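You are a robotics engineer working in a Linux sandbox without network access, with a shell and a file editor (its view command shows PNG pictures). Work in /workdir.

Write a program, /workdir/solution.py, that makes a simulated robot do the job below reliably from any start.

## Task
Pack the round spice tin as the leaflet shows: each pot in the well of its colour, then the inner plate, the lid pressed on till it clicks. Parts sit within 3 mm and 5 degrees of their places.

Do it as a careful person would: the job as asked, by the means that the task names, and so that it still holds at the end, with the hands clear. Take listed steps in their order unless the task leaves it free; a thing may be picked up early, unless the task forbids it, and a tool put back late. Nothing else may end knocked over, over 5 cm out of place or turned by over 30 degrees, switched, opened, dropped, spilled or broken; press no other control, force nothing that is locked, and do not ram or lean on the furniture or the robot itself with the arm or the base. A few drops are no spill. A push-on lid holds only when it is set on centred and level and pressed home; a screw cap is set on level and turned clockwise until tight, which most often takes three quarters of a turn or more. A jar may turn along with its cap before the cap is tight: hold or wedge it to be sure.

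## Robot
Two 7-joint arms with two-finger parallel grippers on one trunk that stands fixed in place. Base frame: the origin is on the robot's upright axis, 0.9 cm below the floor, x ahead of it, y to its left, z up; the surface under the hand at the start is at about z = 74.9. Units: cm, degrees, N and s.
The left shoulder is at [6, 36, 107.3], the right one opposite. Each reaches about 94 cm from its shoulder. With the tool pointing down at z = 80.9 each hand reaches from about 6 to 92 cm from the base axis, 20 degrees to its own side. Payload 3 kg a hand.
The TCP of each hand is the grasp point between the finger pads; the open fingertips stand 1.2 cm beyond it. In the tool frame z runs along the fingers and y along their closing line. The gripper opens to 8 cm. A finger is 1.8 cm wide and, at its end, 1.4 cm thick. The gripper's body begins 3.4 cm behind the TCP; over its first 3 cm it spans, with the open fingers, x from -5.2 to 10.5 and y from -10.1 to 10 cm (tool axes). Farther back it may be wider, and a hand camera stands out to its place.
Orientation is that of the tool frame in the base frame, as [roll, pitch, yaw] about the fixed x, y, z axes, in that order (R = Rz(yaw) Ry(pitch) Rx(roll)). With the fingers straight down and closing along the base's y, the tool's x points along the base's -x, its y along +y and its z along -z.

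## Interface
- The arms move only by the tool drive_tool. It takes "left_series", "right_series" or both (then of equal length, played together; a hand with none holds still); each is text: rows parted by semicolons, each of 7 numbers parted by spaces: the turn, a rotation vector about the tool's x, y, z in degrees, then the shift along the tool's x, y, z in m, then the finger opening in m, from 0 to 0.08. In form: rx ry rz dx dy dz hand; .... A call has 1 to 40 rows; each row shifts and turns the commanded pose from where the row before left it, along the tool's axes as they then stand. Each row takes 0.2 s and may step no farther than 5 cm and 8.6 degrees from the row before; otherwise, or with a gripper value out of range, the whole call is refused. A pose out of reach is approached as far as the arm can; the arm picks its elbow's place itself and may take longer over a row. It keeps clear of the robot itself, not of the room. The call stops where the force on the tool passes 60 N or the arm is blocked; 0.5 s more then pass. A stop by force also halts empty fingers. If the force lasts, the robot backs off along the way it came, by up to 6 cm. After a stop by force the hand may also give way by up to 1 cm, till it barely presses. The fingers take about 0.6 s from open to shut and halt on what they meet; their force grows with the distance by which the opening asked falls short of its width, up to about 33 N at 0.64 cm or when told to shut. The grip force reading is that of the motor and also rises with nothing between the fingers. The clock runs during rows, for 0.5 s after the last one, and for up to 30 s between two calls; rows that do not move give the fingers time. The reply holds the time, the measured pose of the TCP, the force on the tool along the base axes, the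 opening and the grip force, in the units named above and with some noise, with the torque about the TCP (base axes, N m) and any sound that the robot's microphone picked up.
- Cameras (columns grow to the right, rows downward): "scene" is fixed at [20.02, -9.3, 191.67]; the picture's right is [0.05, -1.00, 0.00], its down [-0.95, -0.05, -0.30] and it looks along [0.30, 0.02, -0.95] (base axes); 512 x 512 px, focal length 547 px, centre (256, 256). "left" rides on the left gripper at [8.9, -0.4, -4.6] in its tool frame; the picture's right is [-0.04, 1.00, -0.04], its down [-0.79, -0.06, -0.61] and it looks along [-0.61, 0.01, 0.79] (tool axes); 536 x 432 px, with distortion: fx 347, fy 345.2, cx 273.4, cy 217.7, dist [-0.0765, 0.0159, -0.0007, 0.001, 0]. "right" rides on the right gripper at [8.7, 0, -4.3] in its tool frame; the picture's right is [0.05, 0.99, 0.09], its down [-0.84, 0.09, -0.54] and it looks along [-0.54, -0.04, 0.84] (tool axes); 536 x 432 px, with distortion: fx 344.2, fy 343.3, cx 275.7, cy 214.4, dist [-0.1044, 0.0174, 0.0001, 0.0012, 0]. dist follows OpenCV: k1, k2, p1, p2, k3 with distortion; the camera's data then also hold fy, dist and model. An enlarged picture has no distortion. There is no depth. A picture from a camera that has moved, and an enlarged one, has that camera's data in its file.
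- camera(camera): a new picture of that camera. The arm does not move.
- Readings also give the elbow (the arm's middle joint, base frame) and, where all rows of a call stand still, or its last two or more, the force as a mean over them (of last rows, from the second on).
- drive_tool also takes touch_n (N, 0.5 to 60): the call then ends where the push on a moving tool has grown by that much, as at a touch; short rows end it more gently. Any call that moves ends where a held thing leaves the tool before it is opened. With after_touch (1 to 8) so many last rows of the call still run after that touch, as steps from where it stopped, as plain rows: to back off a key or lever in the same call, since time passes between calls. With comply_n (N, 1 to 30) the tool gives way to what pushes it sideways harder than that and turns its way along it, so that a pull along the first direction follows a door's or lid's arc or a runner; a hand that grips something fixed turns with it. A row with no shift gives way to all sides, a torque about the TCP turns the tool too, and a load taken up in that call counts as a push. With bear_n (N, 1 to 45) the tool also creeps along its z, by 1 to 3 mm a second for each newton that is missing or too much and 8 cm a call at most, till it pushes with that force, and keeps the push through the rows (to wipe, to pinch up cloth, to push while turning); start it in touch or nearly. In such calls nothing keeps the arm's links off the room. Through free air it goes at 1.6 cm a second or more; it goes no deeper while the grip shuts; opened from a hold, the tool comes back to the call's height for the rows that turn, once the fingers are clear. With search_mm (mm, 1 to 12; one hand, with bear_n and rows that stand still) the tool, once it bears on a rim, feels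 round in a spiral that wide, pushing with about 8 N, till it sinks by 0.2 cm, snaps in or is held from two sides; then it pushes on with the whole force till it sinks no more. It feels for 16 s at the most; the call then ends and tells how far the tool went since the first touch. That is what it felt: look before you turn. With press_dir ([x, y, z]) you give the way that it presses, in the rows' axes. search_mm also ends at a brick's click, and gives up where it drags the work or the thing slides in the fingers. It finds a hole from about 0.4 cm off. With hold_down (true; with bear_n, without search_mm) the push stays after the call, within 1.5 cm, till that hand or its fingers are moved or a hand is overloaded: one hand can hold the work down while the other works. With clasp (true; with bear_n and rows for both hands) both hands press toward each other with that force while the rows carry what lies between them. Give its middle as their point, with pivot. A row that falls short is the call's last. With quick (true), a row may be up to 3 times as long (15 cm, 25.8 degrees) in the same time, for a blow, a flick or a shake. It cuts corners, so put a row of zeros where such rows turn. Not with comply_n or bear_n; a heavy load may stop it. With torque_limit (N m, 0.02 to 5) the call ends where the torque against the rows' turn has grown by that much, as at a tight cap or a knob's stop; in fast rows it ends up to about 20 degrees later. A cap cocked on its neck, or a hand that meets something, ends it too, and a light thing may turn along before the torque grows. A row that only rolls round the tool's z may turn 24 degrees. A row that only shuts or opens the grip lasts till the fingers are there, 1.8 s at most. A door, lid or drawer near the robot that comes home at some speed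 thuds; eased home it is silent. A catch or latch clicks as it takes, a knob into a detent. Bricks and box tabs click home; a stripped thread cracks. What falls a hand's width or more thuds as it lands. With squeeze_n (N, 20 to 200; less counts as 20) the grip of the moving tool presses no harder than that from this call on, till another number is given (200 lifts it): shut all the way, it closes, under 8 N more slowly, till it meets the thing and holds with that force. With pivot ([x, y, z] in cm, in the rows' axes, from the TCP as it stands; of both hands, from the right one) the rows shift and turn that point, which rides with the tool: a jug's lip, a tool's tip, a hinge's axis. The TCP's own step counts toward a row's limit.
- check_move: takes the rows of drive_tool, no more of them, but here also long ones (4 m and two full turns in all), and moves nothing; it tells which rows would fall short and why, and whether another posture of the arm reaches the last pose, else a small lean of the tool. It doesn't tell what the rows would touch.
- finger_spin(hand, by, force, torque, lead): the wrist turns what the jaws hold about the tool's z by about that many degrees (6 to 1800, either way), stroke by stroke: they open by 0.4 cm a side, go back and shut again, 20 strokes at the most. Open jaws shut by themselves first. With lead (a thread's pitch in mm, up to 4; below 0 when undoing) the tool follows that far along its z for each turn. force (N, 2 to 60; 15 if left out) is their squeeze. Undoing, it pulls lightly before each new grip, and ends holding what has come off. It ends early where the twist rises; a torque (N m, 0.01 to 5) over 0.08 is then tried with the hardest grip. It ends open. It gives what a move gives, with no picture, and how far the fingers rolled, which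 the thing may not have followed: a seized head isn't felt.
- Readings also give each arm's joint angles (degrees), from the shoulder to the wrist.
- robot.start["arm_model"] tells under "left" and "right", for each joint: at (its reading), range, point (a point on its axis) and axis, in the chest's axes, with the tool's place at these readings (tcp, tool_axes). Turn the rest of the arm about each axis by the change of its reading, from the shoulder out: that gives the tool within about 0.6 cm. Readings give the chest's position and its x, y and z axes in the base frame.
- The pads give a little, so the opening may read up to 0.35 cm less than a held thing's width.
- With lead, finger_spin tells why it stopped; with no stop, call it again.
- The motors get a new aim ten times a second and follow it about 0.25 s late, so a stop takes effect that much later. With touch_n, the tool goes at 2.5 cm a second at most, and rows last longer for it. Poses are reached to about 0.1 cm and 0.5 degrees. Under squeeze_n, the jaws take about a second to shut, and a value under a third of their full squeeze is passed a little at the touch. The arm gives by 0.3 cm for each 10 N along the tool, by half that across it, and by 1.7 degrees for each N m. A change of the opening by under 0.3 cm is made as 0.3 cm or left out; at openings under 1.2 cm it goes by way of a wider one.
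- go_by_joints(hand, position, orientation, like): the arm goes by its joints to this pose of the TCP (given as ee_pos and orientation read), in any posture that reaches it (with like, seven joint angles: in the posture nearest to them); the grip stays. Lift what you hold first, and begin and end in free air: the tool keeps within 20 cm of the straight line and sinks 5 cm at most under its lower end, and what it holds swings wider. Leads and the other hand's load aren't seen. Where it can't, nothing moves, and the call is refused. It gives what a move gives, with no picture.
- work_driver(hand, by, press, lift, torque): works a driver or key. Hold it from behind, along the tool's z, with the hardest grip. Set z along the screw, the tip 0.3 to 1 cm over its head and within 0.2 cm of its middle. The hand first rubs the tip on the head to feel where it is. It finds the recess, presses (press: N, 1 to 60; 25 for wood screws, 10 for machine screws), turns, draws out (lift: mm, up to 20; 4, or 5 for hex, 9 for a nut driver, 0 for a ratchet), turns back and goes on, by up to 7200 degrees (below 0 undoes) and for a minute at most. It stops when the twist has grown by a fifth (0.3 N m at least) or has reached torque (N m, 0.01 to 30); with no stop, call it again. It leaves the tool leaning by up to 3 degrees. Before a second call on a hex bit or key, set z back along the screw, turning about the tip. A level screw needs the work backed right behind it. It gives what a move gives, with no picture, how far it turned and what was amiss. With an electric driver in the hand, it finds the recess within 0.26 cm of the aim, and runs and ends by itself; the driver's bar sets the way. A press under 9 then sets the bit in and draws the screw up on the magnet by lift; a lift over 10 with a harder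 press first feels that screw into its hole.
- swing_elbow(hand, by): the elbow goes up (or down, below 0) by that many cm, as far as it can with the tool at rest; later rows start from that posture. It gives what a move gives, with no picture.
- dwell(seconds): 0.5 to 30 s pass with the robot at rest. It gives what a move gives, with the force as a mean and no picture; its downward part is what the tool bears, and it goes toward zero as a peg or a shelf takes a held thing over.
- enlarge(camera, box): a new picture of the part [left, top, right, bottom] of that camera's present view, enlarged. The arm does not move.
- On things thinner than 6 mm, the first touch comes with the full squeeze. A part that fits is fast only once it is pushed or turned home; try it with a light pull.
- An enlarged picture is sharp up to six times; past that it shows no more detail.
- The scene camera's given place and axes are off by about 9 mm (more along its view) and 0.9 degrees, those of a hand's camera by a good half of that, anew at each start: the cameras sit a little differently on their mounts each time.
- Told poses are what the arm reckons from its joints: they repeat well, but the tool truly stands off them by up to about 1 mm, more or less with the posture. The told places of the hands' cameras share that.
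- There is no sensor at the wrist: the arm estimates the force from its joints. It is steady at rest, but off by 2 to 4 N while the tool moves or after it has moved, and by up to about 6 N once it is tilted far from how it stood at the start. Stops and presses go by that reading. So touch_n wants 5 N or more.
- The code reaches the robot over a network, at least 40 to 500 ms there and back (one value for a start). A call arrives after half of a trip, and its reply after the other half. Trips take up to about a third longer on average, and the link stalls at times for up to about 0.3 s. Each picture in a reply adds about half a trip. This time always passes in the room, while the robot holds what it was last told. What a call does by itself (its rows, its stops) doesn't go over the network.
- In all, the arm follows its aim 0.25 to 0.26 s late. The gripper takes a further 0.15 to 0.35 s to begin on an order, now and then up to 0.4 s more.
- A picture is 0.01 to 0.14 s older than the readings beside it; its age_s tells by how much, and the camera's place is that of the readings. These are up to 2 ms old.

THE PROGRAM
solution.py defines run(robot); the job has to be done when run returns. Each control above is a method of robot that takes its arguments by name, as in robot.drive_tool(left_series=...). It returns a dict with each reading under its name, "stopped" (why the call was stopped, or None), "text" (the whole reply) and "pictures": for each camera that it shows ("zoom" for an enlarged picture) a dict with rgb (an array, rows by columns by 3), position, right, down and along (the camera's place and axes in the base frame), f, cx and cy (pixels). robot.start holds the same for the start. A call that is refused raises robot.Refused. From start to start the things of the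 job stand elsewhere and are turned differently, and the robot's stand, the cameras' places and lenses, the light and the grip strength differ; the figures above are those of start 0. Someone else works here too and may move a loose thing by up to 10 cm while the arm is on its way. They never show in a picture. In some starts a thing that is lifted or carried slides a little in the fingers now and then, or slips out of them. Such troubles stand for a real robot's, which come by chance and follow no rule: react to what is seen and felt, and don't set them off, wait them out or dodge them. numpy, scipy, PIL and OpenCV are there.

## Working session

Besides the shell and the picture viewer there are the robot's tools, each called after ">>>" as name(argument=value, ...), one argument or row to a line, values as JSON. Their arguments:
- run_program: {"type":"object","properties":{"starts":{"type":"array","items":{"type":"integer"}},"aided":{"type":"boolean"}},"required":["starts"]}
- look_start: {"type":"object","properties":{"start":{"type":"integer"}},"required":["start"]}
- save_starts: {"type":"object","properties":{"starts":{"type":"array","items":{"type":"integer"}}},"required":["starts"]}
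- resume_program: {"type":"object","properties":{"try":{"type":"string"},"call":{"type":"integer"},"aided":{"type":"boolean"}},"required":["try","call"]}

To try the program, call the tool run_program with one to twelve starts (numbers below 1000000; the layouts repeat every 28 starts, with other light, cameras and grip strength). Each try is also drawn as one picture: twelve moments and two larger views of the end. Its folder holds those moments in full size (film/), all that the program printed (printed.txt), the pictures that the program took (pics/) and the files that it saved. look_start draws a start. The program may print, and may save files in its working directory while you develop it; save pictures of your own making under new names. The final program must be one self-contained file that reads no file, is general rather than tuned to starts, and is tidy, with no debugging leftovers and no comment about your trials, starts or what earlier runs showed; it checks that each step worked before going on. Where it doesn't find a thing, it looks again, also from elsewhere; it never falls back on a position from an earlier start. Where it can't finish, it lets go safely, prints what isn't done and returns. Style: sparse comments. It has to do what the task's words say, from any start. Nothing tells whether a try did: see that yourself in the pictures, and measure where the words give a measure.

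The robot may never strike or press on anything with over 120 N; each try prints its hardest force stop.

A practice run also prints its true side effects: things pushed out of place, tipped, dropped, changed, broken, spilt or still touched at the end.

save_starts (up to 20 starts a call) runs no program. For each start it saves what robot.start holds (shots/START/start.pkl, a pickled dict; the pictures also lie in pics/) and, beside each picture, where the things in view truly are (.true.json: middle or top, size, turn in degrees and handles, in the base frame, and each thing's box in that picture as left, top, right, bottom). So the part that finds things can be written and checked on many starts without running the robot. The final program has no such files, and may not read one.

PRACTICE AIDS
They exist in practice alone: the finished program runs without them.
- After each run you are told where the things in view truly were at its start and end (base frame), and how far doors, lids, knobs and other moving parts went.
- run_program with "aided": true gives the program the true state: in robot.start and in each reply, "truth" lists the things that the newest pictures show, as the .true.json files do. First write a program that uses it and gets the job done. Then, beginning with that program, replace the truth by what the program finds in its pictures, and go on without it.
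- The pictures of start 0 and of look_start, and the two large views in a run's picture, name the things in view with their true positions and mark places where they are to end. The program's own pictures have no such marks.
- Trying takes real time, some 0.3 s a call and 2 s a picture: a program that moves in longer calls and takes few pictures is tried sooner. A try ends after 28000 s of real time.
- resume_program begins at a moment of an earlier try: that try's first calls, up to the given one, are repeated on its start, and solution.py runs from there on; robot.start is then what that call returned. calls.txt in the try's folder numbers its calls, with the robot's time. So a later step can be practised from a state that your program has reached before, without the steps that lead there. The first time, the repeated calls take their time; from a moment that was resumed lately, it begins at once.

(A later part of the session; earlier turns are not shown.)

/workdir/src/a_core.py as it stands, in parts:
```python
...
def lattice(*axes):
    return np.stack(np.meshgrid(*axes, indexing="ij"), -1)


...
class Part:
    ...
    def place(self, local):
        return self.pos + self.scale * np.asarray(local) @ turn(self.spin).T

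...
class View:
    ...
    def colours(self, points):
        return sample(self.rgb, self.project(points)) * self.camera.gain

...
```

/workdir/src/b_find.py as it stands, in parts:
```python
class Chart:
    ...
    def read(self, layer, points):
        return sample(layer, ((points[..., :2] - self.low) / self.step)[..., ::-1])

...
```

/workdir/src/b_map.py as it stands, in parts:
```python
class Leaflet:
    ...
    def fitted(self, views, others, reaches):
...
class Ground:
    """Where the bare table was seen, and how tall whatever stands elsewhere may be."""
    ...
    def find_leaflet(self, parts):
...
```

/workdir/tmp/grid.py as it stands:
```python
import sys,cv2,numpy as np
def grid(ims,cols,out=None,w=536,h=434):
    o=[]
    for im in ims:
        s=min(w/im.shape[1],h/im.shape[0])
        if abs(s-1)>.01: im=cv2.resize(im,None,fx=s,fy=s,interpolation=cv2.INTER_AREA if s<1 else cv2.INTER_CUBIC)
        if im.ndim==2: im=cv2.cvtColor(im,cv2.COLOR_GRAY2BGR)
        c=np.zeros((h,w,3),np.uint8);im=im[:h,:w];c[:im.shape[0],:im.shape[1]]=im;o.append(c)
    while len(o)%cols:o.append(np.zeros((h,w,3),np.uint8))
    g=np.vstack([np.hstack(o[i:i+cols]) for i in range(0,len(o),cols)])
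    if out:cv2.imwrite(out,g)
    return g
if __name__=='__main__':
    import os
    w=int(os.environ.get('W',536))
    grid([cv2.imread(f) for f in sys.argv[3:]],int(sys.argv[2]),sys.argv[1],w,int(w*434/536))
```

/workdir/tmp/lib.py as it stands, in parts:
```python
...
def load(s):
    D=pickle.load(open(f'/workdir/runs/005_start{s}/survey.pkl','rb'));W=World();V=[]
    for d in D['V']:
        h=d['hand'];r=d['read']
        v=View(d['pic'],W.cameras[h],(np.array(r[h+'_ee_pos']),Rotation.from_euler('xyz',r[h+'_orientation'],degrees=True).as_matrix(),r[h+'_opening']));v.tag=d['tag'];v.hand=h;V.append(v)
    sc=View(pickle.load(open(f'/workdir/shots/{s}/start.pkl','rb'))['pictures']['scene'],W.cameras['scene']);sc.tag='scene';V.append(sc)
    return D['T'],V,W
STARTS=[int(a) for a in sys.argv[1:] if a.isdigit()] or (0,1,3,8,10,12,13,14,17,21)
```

```bash
cd /workdir && cat src/b_map.py; cat tmp/lib.py tmp/t1.py tmp/t3.py tmp/kin.py base.py
```

```text
class Leaflet:
    """A leaning card. pose: x, y of the middle of its foot, heading, width, slope."""

    ASPECT, DEPTH = 0.73, 0.46
    ICONS = [(x, 0.868) for x in (0.068, 0.128, 0.188, 0.306, 0.366, 0.426)]

    def __init__(self, pose, table):
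        self.pose, self.table = np.array(pose, float), table
        x, y, angle, self.width, self.slope = pose
        self.foot, self.back = np.array([x, y, table]), heading(angle)
        self.across = np.cross(self.back, UP)
        self.rising = np.cos(self.slope) * self.back + np.sin(self.slope) * UP
        self.facing = np.cross(self.across, self.rising)

    def place(self, spots):
        return self.foot + self.width * np.asarray(spots) @ [self.across, self.ASPECT * self.rising]

    def hides(self, eye, points):
        ray = points - eye
        hit = eye + ray * ((self.foot - eye) @ self.facing / np.minimum(ray @ self.facing, -1e-6))[..., None]
        across, up = ((hit - self.foot) @ axis for axis in (self.across, self.rising))
        return (abs(across) < self.width / 2 + 1) & (up > -1) & (up < self.ASPECT * self.width + 1)

    def heights(self, points):
        across, back = ((points - self.foot) @ axis for axis in (self.across, self.back))
        under = (abs(across) < self.width / 2 + 0.5) & (back < self.DEPTH * self.width)
        return under * np.clip(back * np.tan(self.slope), 0, self.ASPECT * self.width * np.sin(self.slope))

    def fitted(self, views, others, reaches):
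        run = np.linspace(0.03, 0.97, 30)
        level = [(x - 0.5, y) for y in (0, 1) for x in run]
        spots = np.array(level + [(x, y) for x in (-0.5, 0.5) for y in run])
        best = self
        for reach in reaches:
            points, traces = best.place(spots), []
            tangents = np.repeat([best.across, best.rising], len(level), axis=0)
            for view in views:
                normals = view.normals(points, tangents)
                pixels, found = view.edges(points, normals, reach)
                found &= view.shows(points, others)
                traces.append((view, spots[found], pixels[found], normals[found]))

            def misfit(pose):
                trial = Leaflet(pose, self.table)
                return np.concatenate([((view.project(trial.place(at)) - pixels) * normals).sum(1)
                                       for view, at, pixels, normals in traces]
                                      + [(pose - self.pose) * [1, 1, 20, 1, 40]])

            best = Leaflet(least_squares(misfit, best.pose, loss="cauchy", f_scale=reach / 4,
                                         x_scale="jac", max_nfev=20).x, self.table)
        return best

    def order(self, view, wells):
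        """The pots' order: the middle one, then round the ring as the icons show."""
        patch = lattice(span(0.005, 0.0025), span(0.007, 0.0035)).reshape(-1, 2)
        icons = np.median(view.colours(self.place(np.array(self.ICONS)[:, None] + patch)), axis=1)
        middle, *ring = sorted(wells, key=wells.get)
        gaps = colour_gaps(icons * np.mean([COLOURS[name] for name in ring]) / icons.mean())
        rounds = [(ring[k:] + ring[:k])[::way] for k in range(6) for way in (1, -1)]
        costs = [np.mean([gap[list(COLOURS).index(name)] for gap, name in zip(gaps, names)]) for names in rounds]
        DEBUG(np.sort(costs)[:2])
        return [middle] + rounds[int(np.argmin(costs))], min(costs) < 0.3


def surface_masks(view):
    """Pixels that look like the table's paint, and those that look like its worn patches."""
    rgb = cv2.GaussianBlur(view.rgb, (0, 0), 1.2) * view.camera.gain.astype(np.float32)
    tones = tone(rgb)
    red, blue, light = tones.transpose(2, 0, 1)
    bluish = (blue - red > 0.15) & (blue > -0.05)
    usual = np.median(tones[bluish], axis=0) if bluish.any() else np.zeros(3)
    paint = bluish & (np.hypot(red - usual[0], blue - usual[1]) < 0.22) & (abs(light - usual[2]) < 0.55)
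    worn = (abs(red - 0.09) < 0.12) & (abs(blue + 0.36) < 0.2) & (light > usual[2] + 0.1)
    between = np.ones((9, 9), np.uint8)
    worn |= (cv2.dilate(paint.astype(np.uint8), between) & cv2.dilate(worn.astype(np.uint8), between)
             & ~paint & (light > usual[2] - 0.2)).astype(bool)
    return [(mask * view.clear).astype(np.uint8) for mask in (paint, worn)]


class Ground:
    """Where the bare table was seen, and how tall whatever stands elsewhere may be."""

    TALLEST = 28

    def __init__(self, views, table):
        self.views, self.table, self.chart = views, table, Chart(0.5)
        self.masks = [surface_masks(view) for view in views]
        pixels = [view.project(self.chart.level(table)) for view in views]
        paint, worn = (sum(sample(masks[k], at) > 250 for masks, at in zip(self.masks, pixels)) for k in (0, 1))
        self.worn = ndimage.binary_dilation((worn >= 2) & (worn > 2 * paint), iterations=3)
        self.bare = (paint >= 1) | (self.worn & (worn >= 1))
        labels, _ = ndimage.label(ndimage.binary_opening(self.bare & (paint + worn >= 2), iterations=2))
        sizes = np.bincount(labels.ravel(), weights=paint.ravel() > 0)
        cells = np.argwhere((labels > 0) & (sizes[labels] > 800))[:, ::-1].astype(np.int32)
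        self.top = cv2.fillConvexPoly(np.zeros(labels.shape, np.uint8), cv2.convexHull(cells), 1) > 0

    def find_leaflet(self, parts):
        cells = self.chart.level(self.table)
        covered = np.where(self.bare, -1.0, 1.0)
        for part in parts:
            covered[norm((cells - part.pos)[..., :2]) < part.radius + 1] = 0
        offsets = lattice(span(30, self.chart.step), span(30, self.chart.step), [0.0])[:, :, 0]
        best = 0.0, None
        for angle, width in itertools.product(np.radians(span(30, 2)), np.arange(37, 47, 1.5)):
            back, across = offsets @ heading(angle), abs(offsets @ heading(angle + np.pi / 2)) - width / 2
            inner = (back > 0) & (back < 10) & (across < 0) & ((back < 3) | (across > -3))
            outer = (back > -3) & (back < 10) & (across < 3) & ((back < 0) | (across > 0))
            score = cv2.filter2D(covered, -1, (inner / inner.sum() - outer / outer.sum()) / 2)
            if score.max() > best[0]:
                cell = np.unravel_index(score.argmax(), score.shape)
                best = score.max(), Leaflet([*self.chart.xy[cell], angle, width, np.radians(60)], self.table)
        DEBUG(best[0], best[1].pose)
        return best[1].fitted(self.views, parts, (10, 6, 3, 2)) if best[0] > 0.55 else None

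    def heights(self, chart, parts, leaflet):
        """The tops of all that isn't a part of the job: space is free where table shows through it."""
        levels = np.arange(2.0, self.TALLEST + 1, 2.0)
        voxels = np.array([chart.level(self.table + z) for z in levels])
        free, foreign, seen = (np.zeros(voxels.shape[:-1], int) for _ in range(3))
        for view, (paint, worn) in zip(self.views, self.masks):
            pixels = view.project(voxels)
            shown = (sample(view.clear, pixels) > 250) & (voxels[..., 2] < view.eye[2] - 5)
            points, pixels = voxels[shown], pixels[shown]
            ray = points - view.eye
            behind = view.eye + ray * ((self.table - view.eye[2]) / ray[:, 2:])
            on_worn, on_top = (self.chart.read(layer.astype(np.uint8), behind) > 0 for layer in (self.worn, self.top))
            inner = sample(cv2.erode(paint | worn, np.ones((3, 3))), pixels) > 250
            table = inner & ((sample(paint, pixels) > 250) | on_worn)
            known = np.any([thing.hides(view.eye, behind) for thing in [*parts, leaflet] if thing], axis=0)
            known |= np.any([norm((behind - part.pos)[:, :2]) < part.radius for part in parts], axis=0)
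            dark = view.colours(points).max(-1) < 60
            free[shown] += table
            if view.tool is not None:
                seen[shown] += 1
                foreign[shown] += ~table & (dark | (on_top & ~known))
        cells = chart.level(self.table)
        hidden = self.chart.read((~self.bare).astype(np.uint8), cells) > 0
        standing = np.cumprod(free == 0, axis=0).astype(bool) & hidden
        floating = (free == 0) & (foreign >= 3) & (foreign >= 0.75 * seen)
        tops = ((standing | floating) * (levels[:, None, None] + 1)).max(0)
        for part in parts:
            tops[norm((cells - part.pos)[..., :2]) < part.radius + 1.5] = 0
        tops[(np.cumsum(self.chart.read(self.top.astype(np.uint8), cells), axis=0) == 0) & (cells[..., 0] < 45)] = 0
        if leaflet:
            across, back = ((cells - leaflet.foot) @ axis for axis in (leaflet.across, leaflet.back))
            near = (abs(across) < leaflet.width / 2 + 2) & (back > -2) & (back < leaflet.DEPTH * leaflet.width)
            tops[near] = 0
        tops = ndimage.grey_opening(tops, (2, 2)) * (tops > 4)
        return np.maximum(tops, leaflet.heights(cells)) if leaflet else tops
import sys,glob,pickle,time,os
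os.environ['OMP_NUM_THREADS']='1';os.environ['OPENBLAS_NUM_THREADS']='1'
sys.path[:0]=['/workdir/tmp']
from grid import grid
LOG=[]
def DEBUG(*a):LOG.append(a)
for f in sorted(glob.glob('/workdir/src/*.py')):exec(compile(open(f).read(),f,'exec'))
np.set_printoptions(precision=2,suppress=True,linewidth=170)
NAMES={'red':'chilli pot','pink':'rock salt pot','yellow':'turmeric pot','green':'fennel pot','brown':'ajwain pot','white':'salt pot','black':'mustard pot','tin':'round spice tin','lid':'spice tin lid','plate':'brass inner plate'}
def load(s):
    D=pickle.load(open(f'/workdir/runs/005_start{s}/survey.pkl','rb'));W=World();V=[]
    for d in D['V']:
        h=d['hand'];r=d['read']
        v=View(d['pic'],W.cameras[h],(np.array(r[h+'_ee_pos']),Rotation.from_euler('xyz',r[h+'_orientation'],degrees=True).as_matrix(),r[h+'_opening']));v.tag=d['tag'];v.hand=h;V.append(v)
    sc=View(pickle.load(open(f'/workdir/shots/{s}/start.pkl','rb'))['pictures']['scene'],W.cameras['scene']);sc.tag='scene';V.append(sc)
    return D['T'],V,W
STARTS=[int(a) for a in sys.argv[1:] if a.isdigit()] or (0,1,3,8,10,12,13,14,17,21)
from lib import *
cal=pickle.load(open('/workdir/tmp/cal0.pkl','rb'));COL={}
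for s in STARTS:
    T,V,W=load(s);t0=time.time();S=[v for v in V if v.tag=='survey']
    for v in S:v.mask_fingers(1.)
    seen=[(v,p) for v in S for p in find_discs(v,W.table)]
    bad=[(p.name,p.pos) for v,p in seen if norm(p.pos[:2]-T[NAMES[p.name]]['centre'][:2])>3]
    W.locate_discs(seen);t1=time.time();z1=W.table
    for v in V:v.mask_fingers()
    W.calibrate(S,W.things,(1.,.5),False);W.balance_colours(S)
    W.parts['tin']=turn_of_wells(S,W.parts['tin']);W.calibrate(S,W.things,(.4,));t2=time.time()
    LOG.clear();P=find_pots(S,W.table,W.scale,W.things,Chart(.25));W.parts.update(P);t3=time.time()
    tr=[l for l in LOG if norm(l[0].pos[:2]-T[NAMES[l[0].name]]['centre'][:2])<1];fa=[l for l in LOG if not any(l is t for t in tr)]
    for l in tr:COL.setdefault(l[0].name,[]).append(l[5])
    W.calibrate(S,W.things,(0,0),keep=True)
    try:W.wells=name_wells(S,W.parts['tin'])
    except Trouble:print('WELLS',LOG[-1])
    E=np.array([p.pos[:2]-T[NAMES[n]]['centre'][:2] for n,p in W.parts.items()])
    tt=T['round spice tin']
    print(s,[sum(p.name==n for v,p in seen) for n in('tin','plate','lid')],bad,len(P),'dz %.2f %.2f dS %.3f yaw %.1f'%(z1-tt['foot_top_z'][0],W.table-tt['foot_top_z'][0],W.scale-tt['size'][0]/20,(np.degrees(W.parts['tin'].spin[2])-tt['yaw']+30)%60-30),E.mean(0),abs(E).max(0),'t %.1f %.1f %.1f %.1f'%(t1-t0,t2-t1,t3-t2,time.time()-t3))
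    w=min(tr,key=lambda l:l[4]);print('   worst true',w[0].name,np.array(w[1:5]),'best false',[(l[0].name,l[0].pos[:2],np.array(l[1:5])) for l in sorted(fa,key=lambda l:-l[4])[:1]],LOG[-1][0].max().round(2))
    pickle.dump((W,V,T),open(f'/workdir/tmp/w{s}.pkl','wb'))
for n,c in COL.items():print(n,np.median(c,0),shade(c).std(0))
from lib import *
ims=[]
for s in STARTS:
    W,V,T=pickle.load(open(f'/workdir/tmp/w{s}.pkl','rb'));S=[v for v in V if v.tag=='survey'];t0=time.time()
    G=Ground(S,W.table);L=G.find_leaflet(W.things);c=LOG[-1];t1=time.time()
    lv=[v for v in V if v.tag=='leaf'];L2=L.fitted(S+lv,W.things,(4,2));o=L2.order(lv[0],W.wells)
    tl=T['leaflet'];ch=Chart(1.);t2=time.time();H=G.heights(ch,W.things,L2)
    print(s,round(c[0],2),L.pose*[1,1,57.3,1,57.3],(L2.pose-L.pose)*[1,1,57.3,1,57.3],tl['yaw']+90,tl['size'][0],' '.join(o[0]),LOG[-1][0],'t %.1f %.1f'%(t1-t0,time.time()-t2))
    im=cv2.resize(cv2.applyColorMap((H*8).astype(np.uint8),cv2.COLORMAP_TURBO),None,fx=3,fy=3,interpolation=0)
    for n,t in T.items():
        if n!='leaflet':cv2.circle(im,(int((t['centre'][1]+90.5)*3),int((t['centre'][0]-14.5)*3)),int(t['size'][0]*1.5),(0,255,0) if n in NAMES.values() else (255,255,255),1)
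    im=im[::-1,::-1].copy()
    for n,t in T.items():
        if n not in NAMES.values() and n!='leaflet':cv2.putText(im,n[:6]+str(int(t['size'][2])),(int((90-t['centre'][1])*3)-25,int((120-t['centre'][0])*3)+28),0,.4,(255,255,255),1)
    cv2.putText(im,str(s),(5,305),0,.6,(255,255,255),1);ims.append(im)
grid(ims,3,'/workdir/tmp/g.png',540,315)
import sys;sys.path.insert(0,'/workdir')
from base import *
d=pickle.load(open('/workdir/shots/0/start.pkl','rb'))
class Arm:
    def __init__(s,m,chest):
        s.at=np.radians(m['at']);s.lim=np.radians(m['range']);s.pt=np.array(m['point'])+chest;s.ax=np.array(m['axis']);s.ax/=np.linalg.norm(s.ax,axis=1)[:,None]
        s.tcp=np.array(m['tcp'])+chest;s.R=np.array(m['tool_axes']).T
    def fk(s,q):
        R=np.eye(3);t=np.zeros(3);P=[];A=[]
        for i in range(7):
            p=R@s.pt[i]+t;a=R@s.ax[i];P.append(p);A.append(a)
            M=cv2.Rodrigues(a*(q[i]-s.at[i]))[0];R=M@R;t=M@(t-p)+p
        return R@s.tcp+t,R@s.R,np.array(P),np.array(A)
    def ik(s,p,R,q):
        q=q.copy()
        for k in range(200):
            x,X,P,A=s.fk(q);e=np.r_[p-x,30*Rot.from_matrix(R@X.T).as_rotvec()]
            if np.linalg.norm(e)<.01:break
            J=np.r_[np.cross(A,x-P).T,30*A.T];e*=min(1,4/np.linalg.norm(e))
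            q=np.clip(q+J.T@np.linalg.solve(J@J.T+np.eye(6),e),s.lim[:,0],s.lim[:,1])
        return q,np.linalg.norm(e)
if __name__=='__main__':
    a=Arm(d['arm_model']['left'],np.array(d['chest position']))
    for p,y,t in [([55,-3,105],0,37),([40,35,130],0,30),([40,35,135],30,20),([60,35,130],0,25),([66,35,125],0,30),([60,8,130],0,25),([40,8,130],0,30),([30,38,115],0,0),([35,36,120],0,0),([86,36,79],0,0),([94,36,78],0,-30)]:
        q,e=a.ik(np.array(p,float),down(y,t),a.at);print(p,y,t,np.degrees(q).round(0),round(e,2),a.fk(q)[2][3].round())
import numpy as np, cv2, pickle
from scipy.spatial.transform import Rotation as Rot

def pose(r,h):
    return np.array(r[h+'_ee_pos'],float), Rot.from_euler('xyz',r[h+'_orientation'],degrees=True).as_matrix()
def down(yaw=0,pitch=0):
    return Rot.from_euler('z',yaw,degrees=True).as_matrix()@np.diag([-1.,1,-1])@Rot.from_euler('y',pitch,degrees=True).as_matrix()
def project(pic,P):
    P=np.asarray(P,float)-pic['position']
    z=P@pic['along'];x=P@pic['right']/z;y=P@pic['down']/z
    if 'dist' in pic:
        k1,k2,p1,p2,k3=pic['dist'];r2=x*x+y*y;g=1+k1*r2+k2*r2*r2+k3*r2**3
        x,y=x*g+2*p1*x*y+p2*(r2+2*x*x),y*g+p1*(r2+2*y*y)+2*p2*x*y
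    return np.stack([pic['cx']+pic['f']*x,pic['cy']+pic.get('fy',pic['f'])*y],-1)
class B:
    def __init__(s,robot):
        s.robot=robot;s.r=robot.start;s.op={h:s.r[h+'_opening'] for h in('left','right')};s.n=0
    def move(s,h,p,R=None,op=None,step=4.5,still=1,**kw):
        p0,R0=pose(s.r,h)
        if R is None:R=R0
        if op is not None:s.op[h]=op
        p=np.array(p,float)
        rv=Rot.from_matrix(R0.T@R).as_rotvec()
        n=int(max(1,np.ceil(np.linalg.norm(p-p0)/step),np.ceil(np.degrees(np.linalg.norm(rv))/8)))
        rows=[];Rc=R0;n=min(n,39-still)
        for i in range(n):
            d=Rc.T@(p-p0)/n/100
            rows.append([*np.degrees(rv/n),*d,min(.08,s.op[h]/100)]);Rc=Rc@Rot.from_rotvec(rv/n).as_matrix()
        rows+=[[0]*6+[min(.08,s.op[h]/100)]]*still
        s.r=s.robot.drive_tool(**{h+'_series':';'.join(' '.join('%.6f'%v for v in r) for r in rows)},**kw)
        q,Q=pose(s.r,h)
        print(h,'to',np.round(p,2),'err',np.round(q-p,2),np.round(np.degrees(Rot.from_matrix(R.T@Q).as_rotvec()),2),'F',s.r[h+'_force'],'op',s.r[h+'_opening'],s.r[h+'_grip_force'],s.r['stopped'],[l for l in s.r['text'].split(chr(10)) if not l.startswith(('left','right','chest','time','stopped','truth'))])
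        return s.r
    def save(s,r,name):
        pickle.dump(r,open(name+'.pkl','wb'))
    def zoom(s,cam,pic,P,half,name):
        u=project(pic,P);d=np.dot(np.array(P)-pic['position'],pic['along']);w=half*pic['f']/d
        H,W=pic['rgb'].shape[:2]
        box=[max(0,int(u[0]-w)),max(0,int(u[1]-w)),min(W,int(u[0]+w)),min(H,int(u[1]+w))]
        try:
            r=s.robot.enlarge(camera=cam,box=box)
        except s.robot.Refused as e:
            print('refused',e);return
        s.save(r,name);print(name,box,{a:(b if a!='rgb' else b.shape) for a,b in r['pictures']['zoom'].items()})
        return r
```

```bash
cd /workdir && cat > tmp/t4.py <<'E'
from lib import *
ims=[]
for s in STARTS[:6]:
    W,V,T=pickle.load(open(f'/workdir/tmp/w{s}.pkl','rb'));S=[v for v in V if v.tag=='survey']
    G=Ground(S,W.table);L=G.find_leaflet(W.things)
    lv=[v for v in V if v.tag=='leaf'];L2=L.fitted(S+lv,W.things,(4,2))
    g=lattice(np.linspace(1.05,-.05,550),np.linspace(-.55,.55,770))[...,::-1]
    im=lv[0].colours(L2.place(g)).clip(0,255).astype(np.uint8)[...,::-1].copy()
    cv2.rectangle(im,(35,25),(735,525),(0,0,255),1)
    ims.append(im);print(s,L2.pose*[1,1,57.3,1,57.3],T['leaflet'])
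grid(ims,2,'/workdir/tmp/g.png',770,550)
E
cd tmp && python3 t4.py
```

```text
0 [83.14 -3.37 -1.83 41.85 61.85] {'name': 'leaflet', 'centre': [92.5, -3.8, 88.1], 'size': [41.8, 19.2, 26.4], 'yaw': -92.0, 'tilt': 0, 'foot_top_z': [74.9, 101.3]}
1 [91.26 16.03 14.05 41.74 61.6 ] {'name': 'leaflet', 'centre': [100.3, 18.3, 87.4], 'size': [41.7, 19.1, 26.3], 'yaw': -76.0, 'tilt': 0, 'foot_top_z': [74.2, 100.6]}
3 [87.32 -7.7  -1.85 40.37 61.98] {'name': 'leaflet', 'centre': [96.2, -7.9, 86.0], 'size': [40.3, 18.5, 25.5], 'yaw': -92.0, 'tilt': 0, 'foot_top_z': [73.2, 98.7]}
8 [84.56 -4.88  1.21 40.96 61.87] {'name': 'leaflet', 'centre': [93.7, -4.8, 86.3], 'size': [40.9, 18.8, 25.8], 'yaw': -89.0, 'tilt': 0, 'foot_top_z': [73.4, 99.2]}
10 [ 93.76 -19.25  -8.17  43.19  60.93] {'name': 'leaflet', 'centre': [103.5, -20.4, 87.7], 'size': [43.1, 19.8, 27.2], 'yaw': -98.0, 'tilt': 0, 'foot_top_z': [74.0, 101.3]}
12 [ 90.68 -11.55   7.6   42.21  61.77] {'name': 'leaflet', 'centre': [99.9, -10.2, 86.3], 'size': [42.1, 19.3, 26.6], 'yaw': -82.0, 'tilt': 0, 'foot_top_z': [73.0, 99.6]}
```

View /workdir/tmp/g.png

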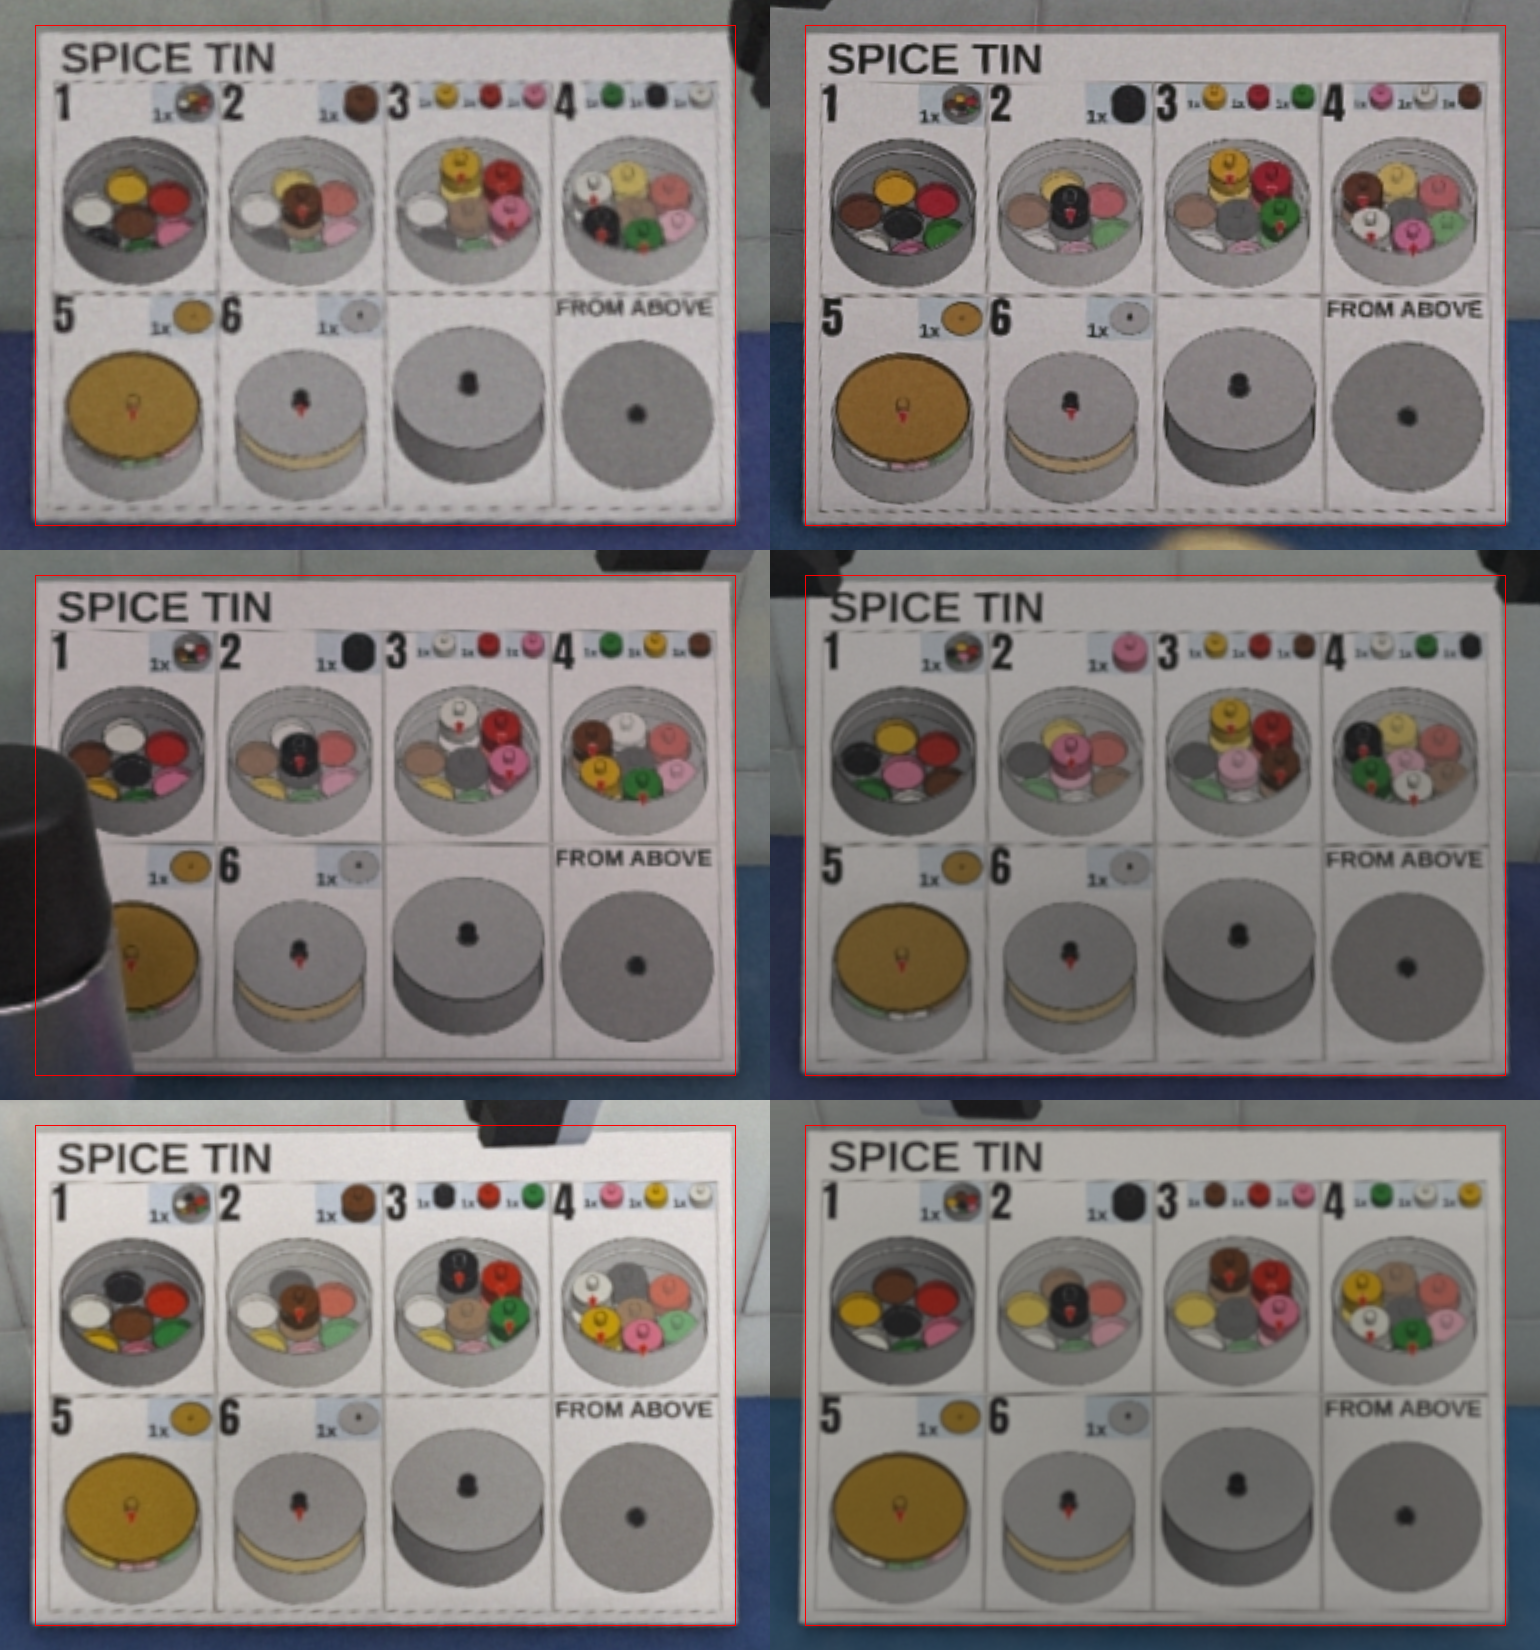

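```bash
cd /workdir && python3 - <<'E'
p='src/b_map.py';s=open(p).read()
s=s.replace("ASPECT, DEPTH = 0.73, 0.46","ASPECT, DEPTH = 0.72, 0.46")
s=s.replace("[(x, 0.868) for x in (0.068, 0.128, 0.188, 0.306, 0.366, 0.426)]","[(x, 0.871) for x in (0.086, 0.149, 0.211, 0.324, 0.387, 0.45)]")
s=s.replace("np.radians(60)], self.table)","np.radians(62)], self.table)")
open(p,'w').write(s)
E
cd tmp && python3 t3.py
```

```text
0 0.95 [83.14 -3.37 -1.83 41.85 62.06] [ 0.   -0.01  0.   -0.01 -0.37] -2.0 41.8 brown yellow red pink green black white [0.12 0.45] t 1.1 1.4
1 0.95 [91.26 16.02 14.02 41.74 62.24] [-0.01  0.01  0.03 -0.02 -0.96] 14.0 41.7 black yellow red green pink white brown [0.1  0.37] t 1.1 1.3
3 0.84 [87.32 -7.69 -1.87 40.38 62.14] [ 0.01 -0.    0.01  0.01 -0.12] -2.0 40.3 black white red pink green yellow brown [0.09 0.36] t 1.1 1.4
8 0.97 [84.57 -4.88  1.24 40.97 62.03] [-0.01  0.   -0.02 -0.   -0.26] 1.0 40.9 pink yellow red brown white green black [0.13 0.32] t 1.1 1.4
10 0.94 [ 93.76 -19.26  -8.26  43.14  61.36] [ 0.    0.    0.11  0.04 -0.47] -8.0 43.1 brown black red green pink yellow white [0.06 0.44] t 1.1 1.3
12 0.96 [ 90.67 -11.54   7.56  42.21  62.11] [ 0.01 -0.    0.04  0.02 -0.2 ] 8.0 42.1 black brown red pink green white yellow [0.06 0.35] t 1.1 1.4
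13 0.96 [85.51 11.7  -0.42 43.13 61.6 ] [-0.02  0.01  0.   -0.   -0.34] 0.0 43.0 brown black red green pink yellow white [0.07 0.44] t 1.1 1.3
14 0.95 [ 90.25 -17.96   0.06  41.59  62.51] [-0.01 -0.01 -0.02  0.02 -0.76] 0.0 41.5 brown black red green pink yellow white [0.05 0.44] t 1.2 1.4
17 0.98 [87.78 -2.97  0.49 38.92 62.43] [ 0.   -0.02 -0.06 -0.02 -0.5 ] 0.0 38.9 pink green red white yellow black brown [0.1  0.34] t 1.2 1.2
21 0.92 [84.03  2.07 10.93 44.1  62.24] [ 0.01 -0.01 -0.02  0.01 -0.01] 11.0 43.9 black brown red pink green white yellow [0.1  0.35] t 1.2 1.8
```

View /workdir/tmp/g.png

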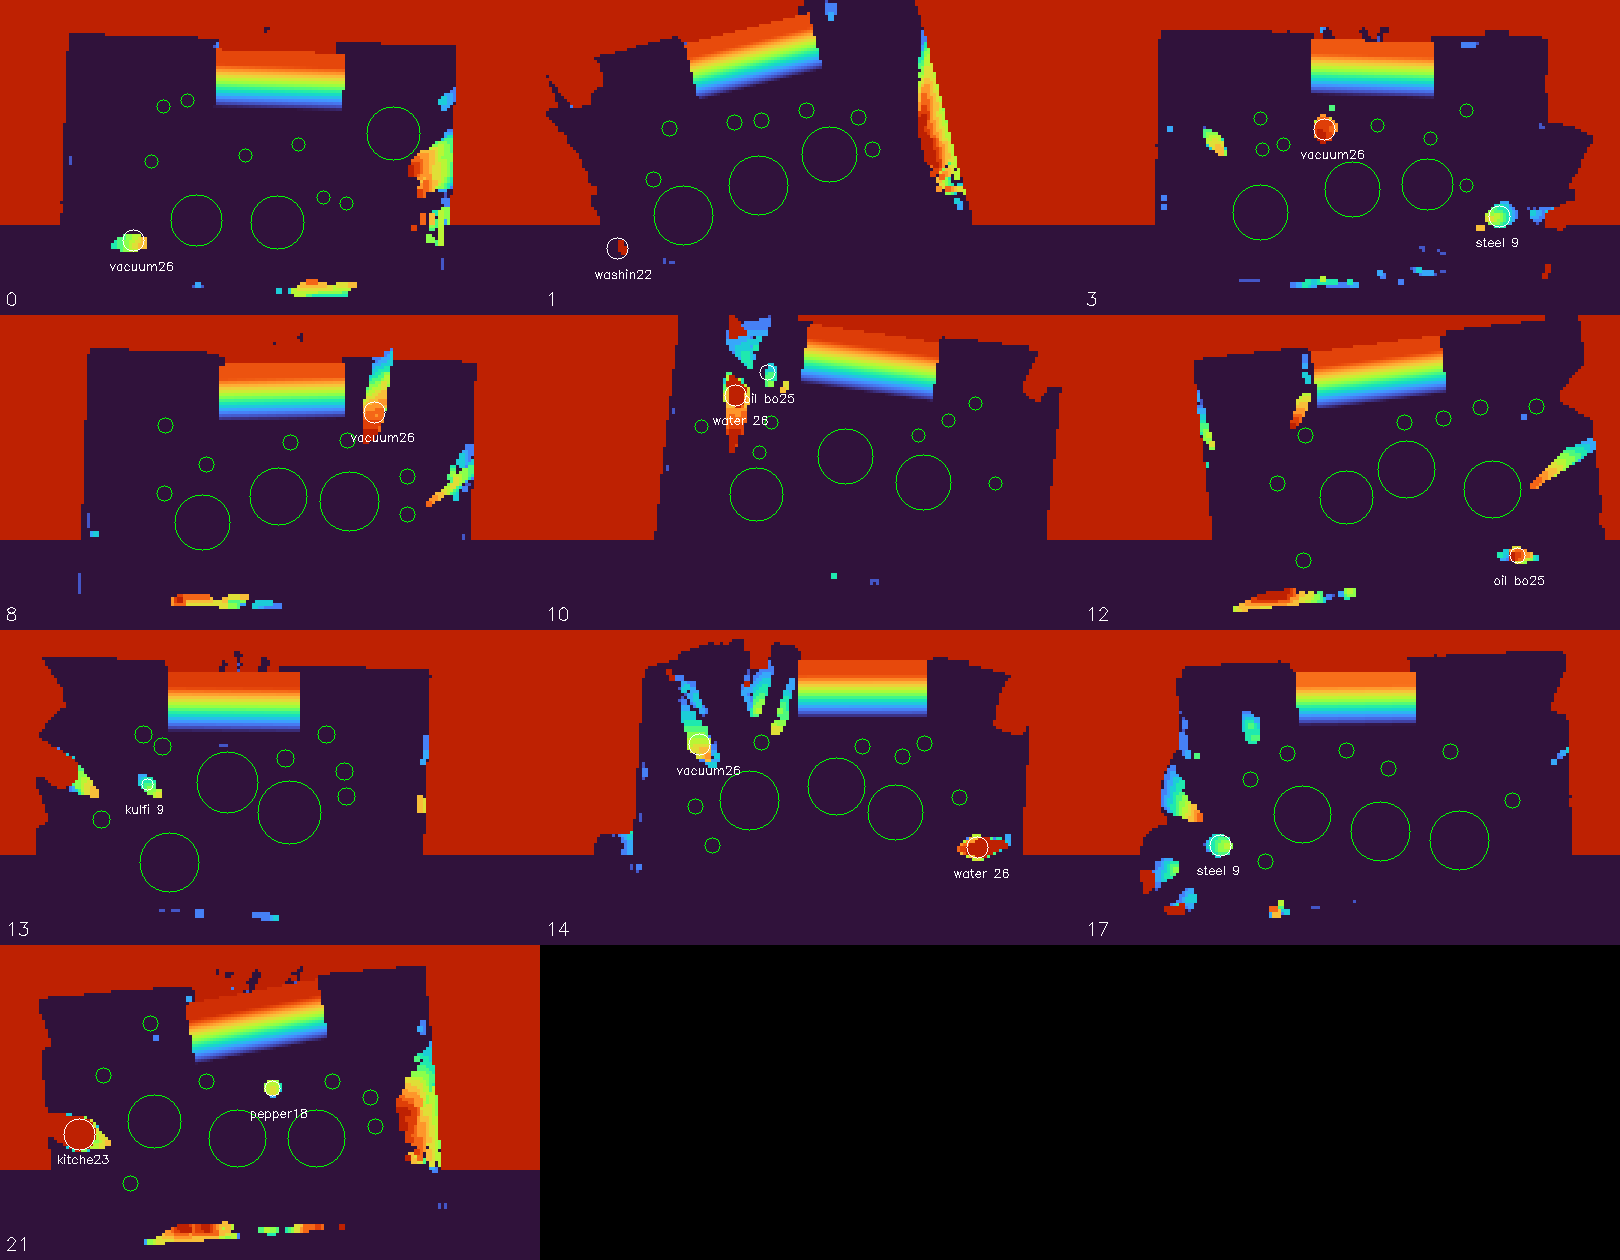

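```bash
cd /workdir && ls runs runs/007_start0 runs/007_start0/film; python3 - <<'E'
import pickle,json,glob,collections,numpy as np
d=pickle.load(open('shots/0/start.pkl','rb'))
for h in('left','right'):print(d['arm_model'][h])
print(d['text'][:1500])
C=collections.defaultdict(list)
for s in range(28):
    T={}
    for f in glob.glob(f'shots/{s}/pics/*.true.json'):
        j=json.load(open(f));j=j if isinstance(j,list) else j.get('things',j)
        for t in j:T[t['name']]=t
    for n,t in T.items():
        if not n.endswith('pot') and n not in('round spice tin','spice tin lid','brass inner plate','leaflet'):C[n].append((s,t.get('size')))
for n,v in C.items():print(n,[a for a,b in v],v[0][1])
E
python3 tmp/grid.py tmp/g.png 2 $(ls runs/007_start0/film/* | sed -n '3p;6p;9p;11p')
```

```text
runs:
003_start0
004_start12
004_start3
005_start0
005_start1
005_start10
005_start12
005_start13
005_start14
005_start17
005_start21
005_start3
005_start8
006_start0
007_start0

runs/007_start0:
calls.txt
film
film.png
pics
printed.txt
solution.py
survey.pkl

runs/007_start0/film:
00_0s.png
01_11s.png
02_16s.png
03_30s.png
04_38s.png
05_54s.png
06_61s.png
07_76s.png
08_88s.png
09_102s.png
10_108s.png
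11_117s.png
{'at': [4.29, 5.68, 2.16, 116.6, -0.25, 57.81, 6.71], 'range': [[-164.0, 164.0], [-99.0, 99.0], [-164.0, 164.0], [6.0, 174.0], [-164.0, 164.0], [-33.0, 179.0], [-209.0, 119.0]], 'point': [[6.0, 36.0, 0.0], [6.0, 36.0, 0.0], [9.12, 35.77, 31.44], [17.28, 34.84, 30.63], [53.91, 30.66, 17.1], [53.91, 30.66, 17.1], [62.64, 29.65, 6.38]], 'axis': [[0.0, 0.0, -1.0], [0.0747, 0.9972, 0.0], [-0.0987, 0.0074, -0.9951], [0.1121, 0.9937, -0.0037], [-0.8399, 0.0968, 0.534], [0.1145, 0.9934, 0.0], [0.0014, -0.0002, 1.0]], 'slides': [False, False, False, False, False, False, False], 'tcp': [62.62, 29.65, -3.62], 'tool_axes': [[-1.0, -0.0024, 0.0014], [-0.0024, 1.0, 0.0002], [-0.0014, 0.0002, -1.0]]}
{'at': [6.64, 10.99, 4.86, 113.98, -1.12, 55.1, 12.07], 'range': [[-164.0, 164.0], [-99.0, 99.0], [-164.0, 164.0], [6.0, 174.0], [-164.0, 164.0], [-33.0, 179.0], [-209.0, 119.0]], 'point': [[6.0, -36.0, 0.0], [6.0, -36.0, 0.0], [11.98, -35.3, 31.02], [19.92, -33.68, 29.45], [55.36, -26.27, 14.23], [55.36, -26.27, 14.23], [63.96, -24.43, 3.53]], 'axis': [[0.0, 0.0, 1.0], [-0.1156, 0.9933, 0.0], [0.1893, 0.022, 0.9817], [-0.1978, 0.9801, 0.0162], [0.8018, 0.1713, -0.5725], [-0.2088, 0.978, 0.0002], [-0.0004, 0.0001, -1.0]], 'slides': [False, False, False, False, False, False, False], 'tcp': [63.96, -24.43, -6.47], 'tool_axes': [[-1.0, 0.0004, 0.0004], [0.0004, 1.0, 0.0001], [-0.0004, 0.0001, -1.0]]}
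time: 0.0
left_ee_pos: [62.63, 29.66, 103.67]
left_orientation: [180.0, -0.1, -179.9]
left_force: [0.0, 0.0, 0.0]
left_ft_torque: [0.0, 0.0, 0.0]
left_opening: 8.0
left_grip_force: 0.0
left_joint angles: [4.3, 5.7, 2.2, 116.6, -0.3, 57.8, 6.7]
left_elbow: [17.31, 34.81, 137.9]
right_ee_pos: [63.95, -24.43, 100.79]
right_orientation: [180.0, 0.0, -180.0]
right_force: [0.0, 0.0, 0.0]
right_ft_torque: [0.0, 0.0, 0.0]
right_opening: 8.0
right_grip_force: 0.1
right_joint angles: [6.6, 11.0, 4.9, 114.0, -1.1, 55.1, 12.1]
right_elbow: [19.9, -33.69, 136.8]
chest position: [0.01, -0.0, 107.29]
chest axes: [[1.0, 0.0001, 0.0], [-0.0001, 1.0, 0.0], [0.0, 0.0, 1.0]]
vacuum flask [0, 2, 3, 8, 11, 14, 16, 23] [7.6, 7.6, 26.5]
washing-up liquid [1] [7.8, 5.0, 22.5]
steel tumbler [3, 17, 23, 25] [7.6, 7.4, 9.3]
kitchen roll [4, 6, 21, 25] [11.2, 11.2, 23.0]
pepper mill [6, 11, 21] [5.6, 5.6, 18.0]
oil bottle [7, 12, 15, 26, 27] [5.4, 5.4, 25.1]
water bottle [10, 14] [7.8, 7.8, 26.7]
kulfi mould [13, 18] [4.1, 4.1, 9.5]
```

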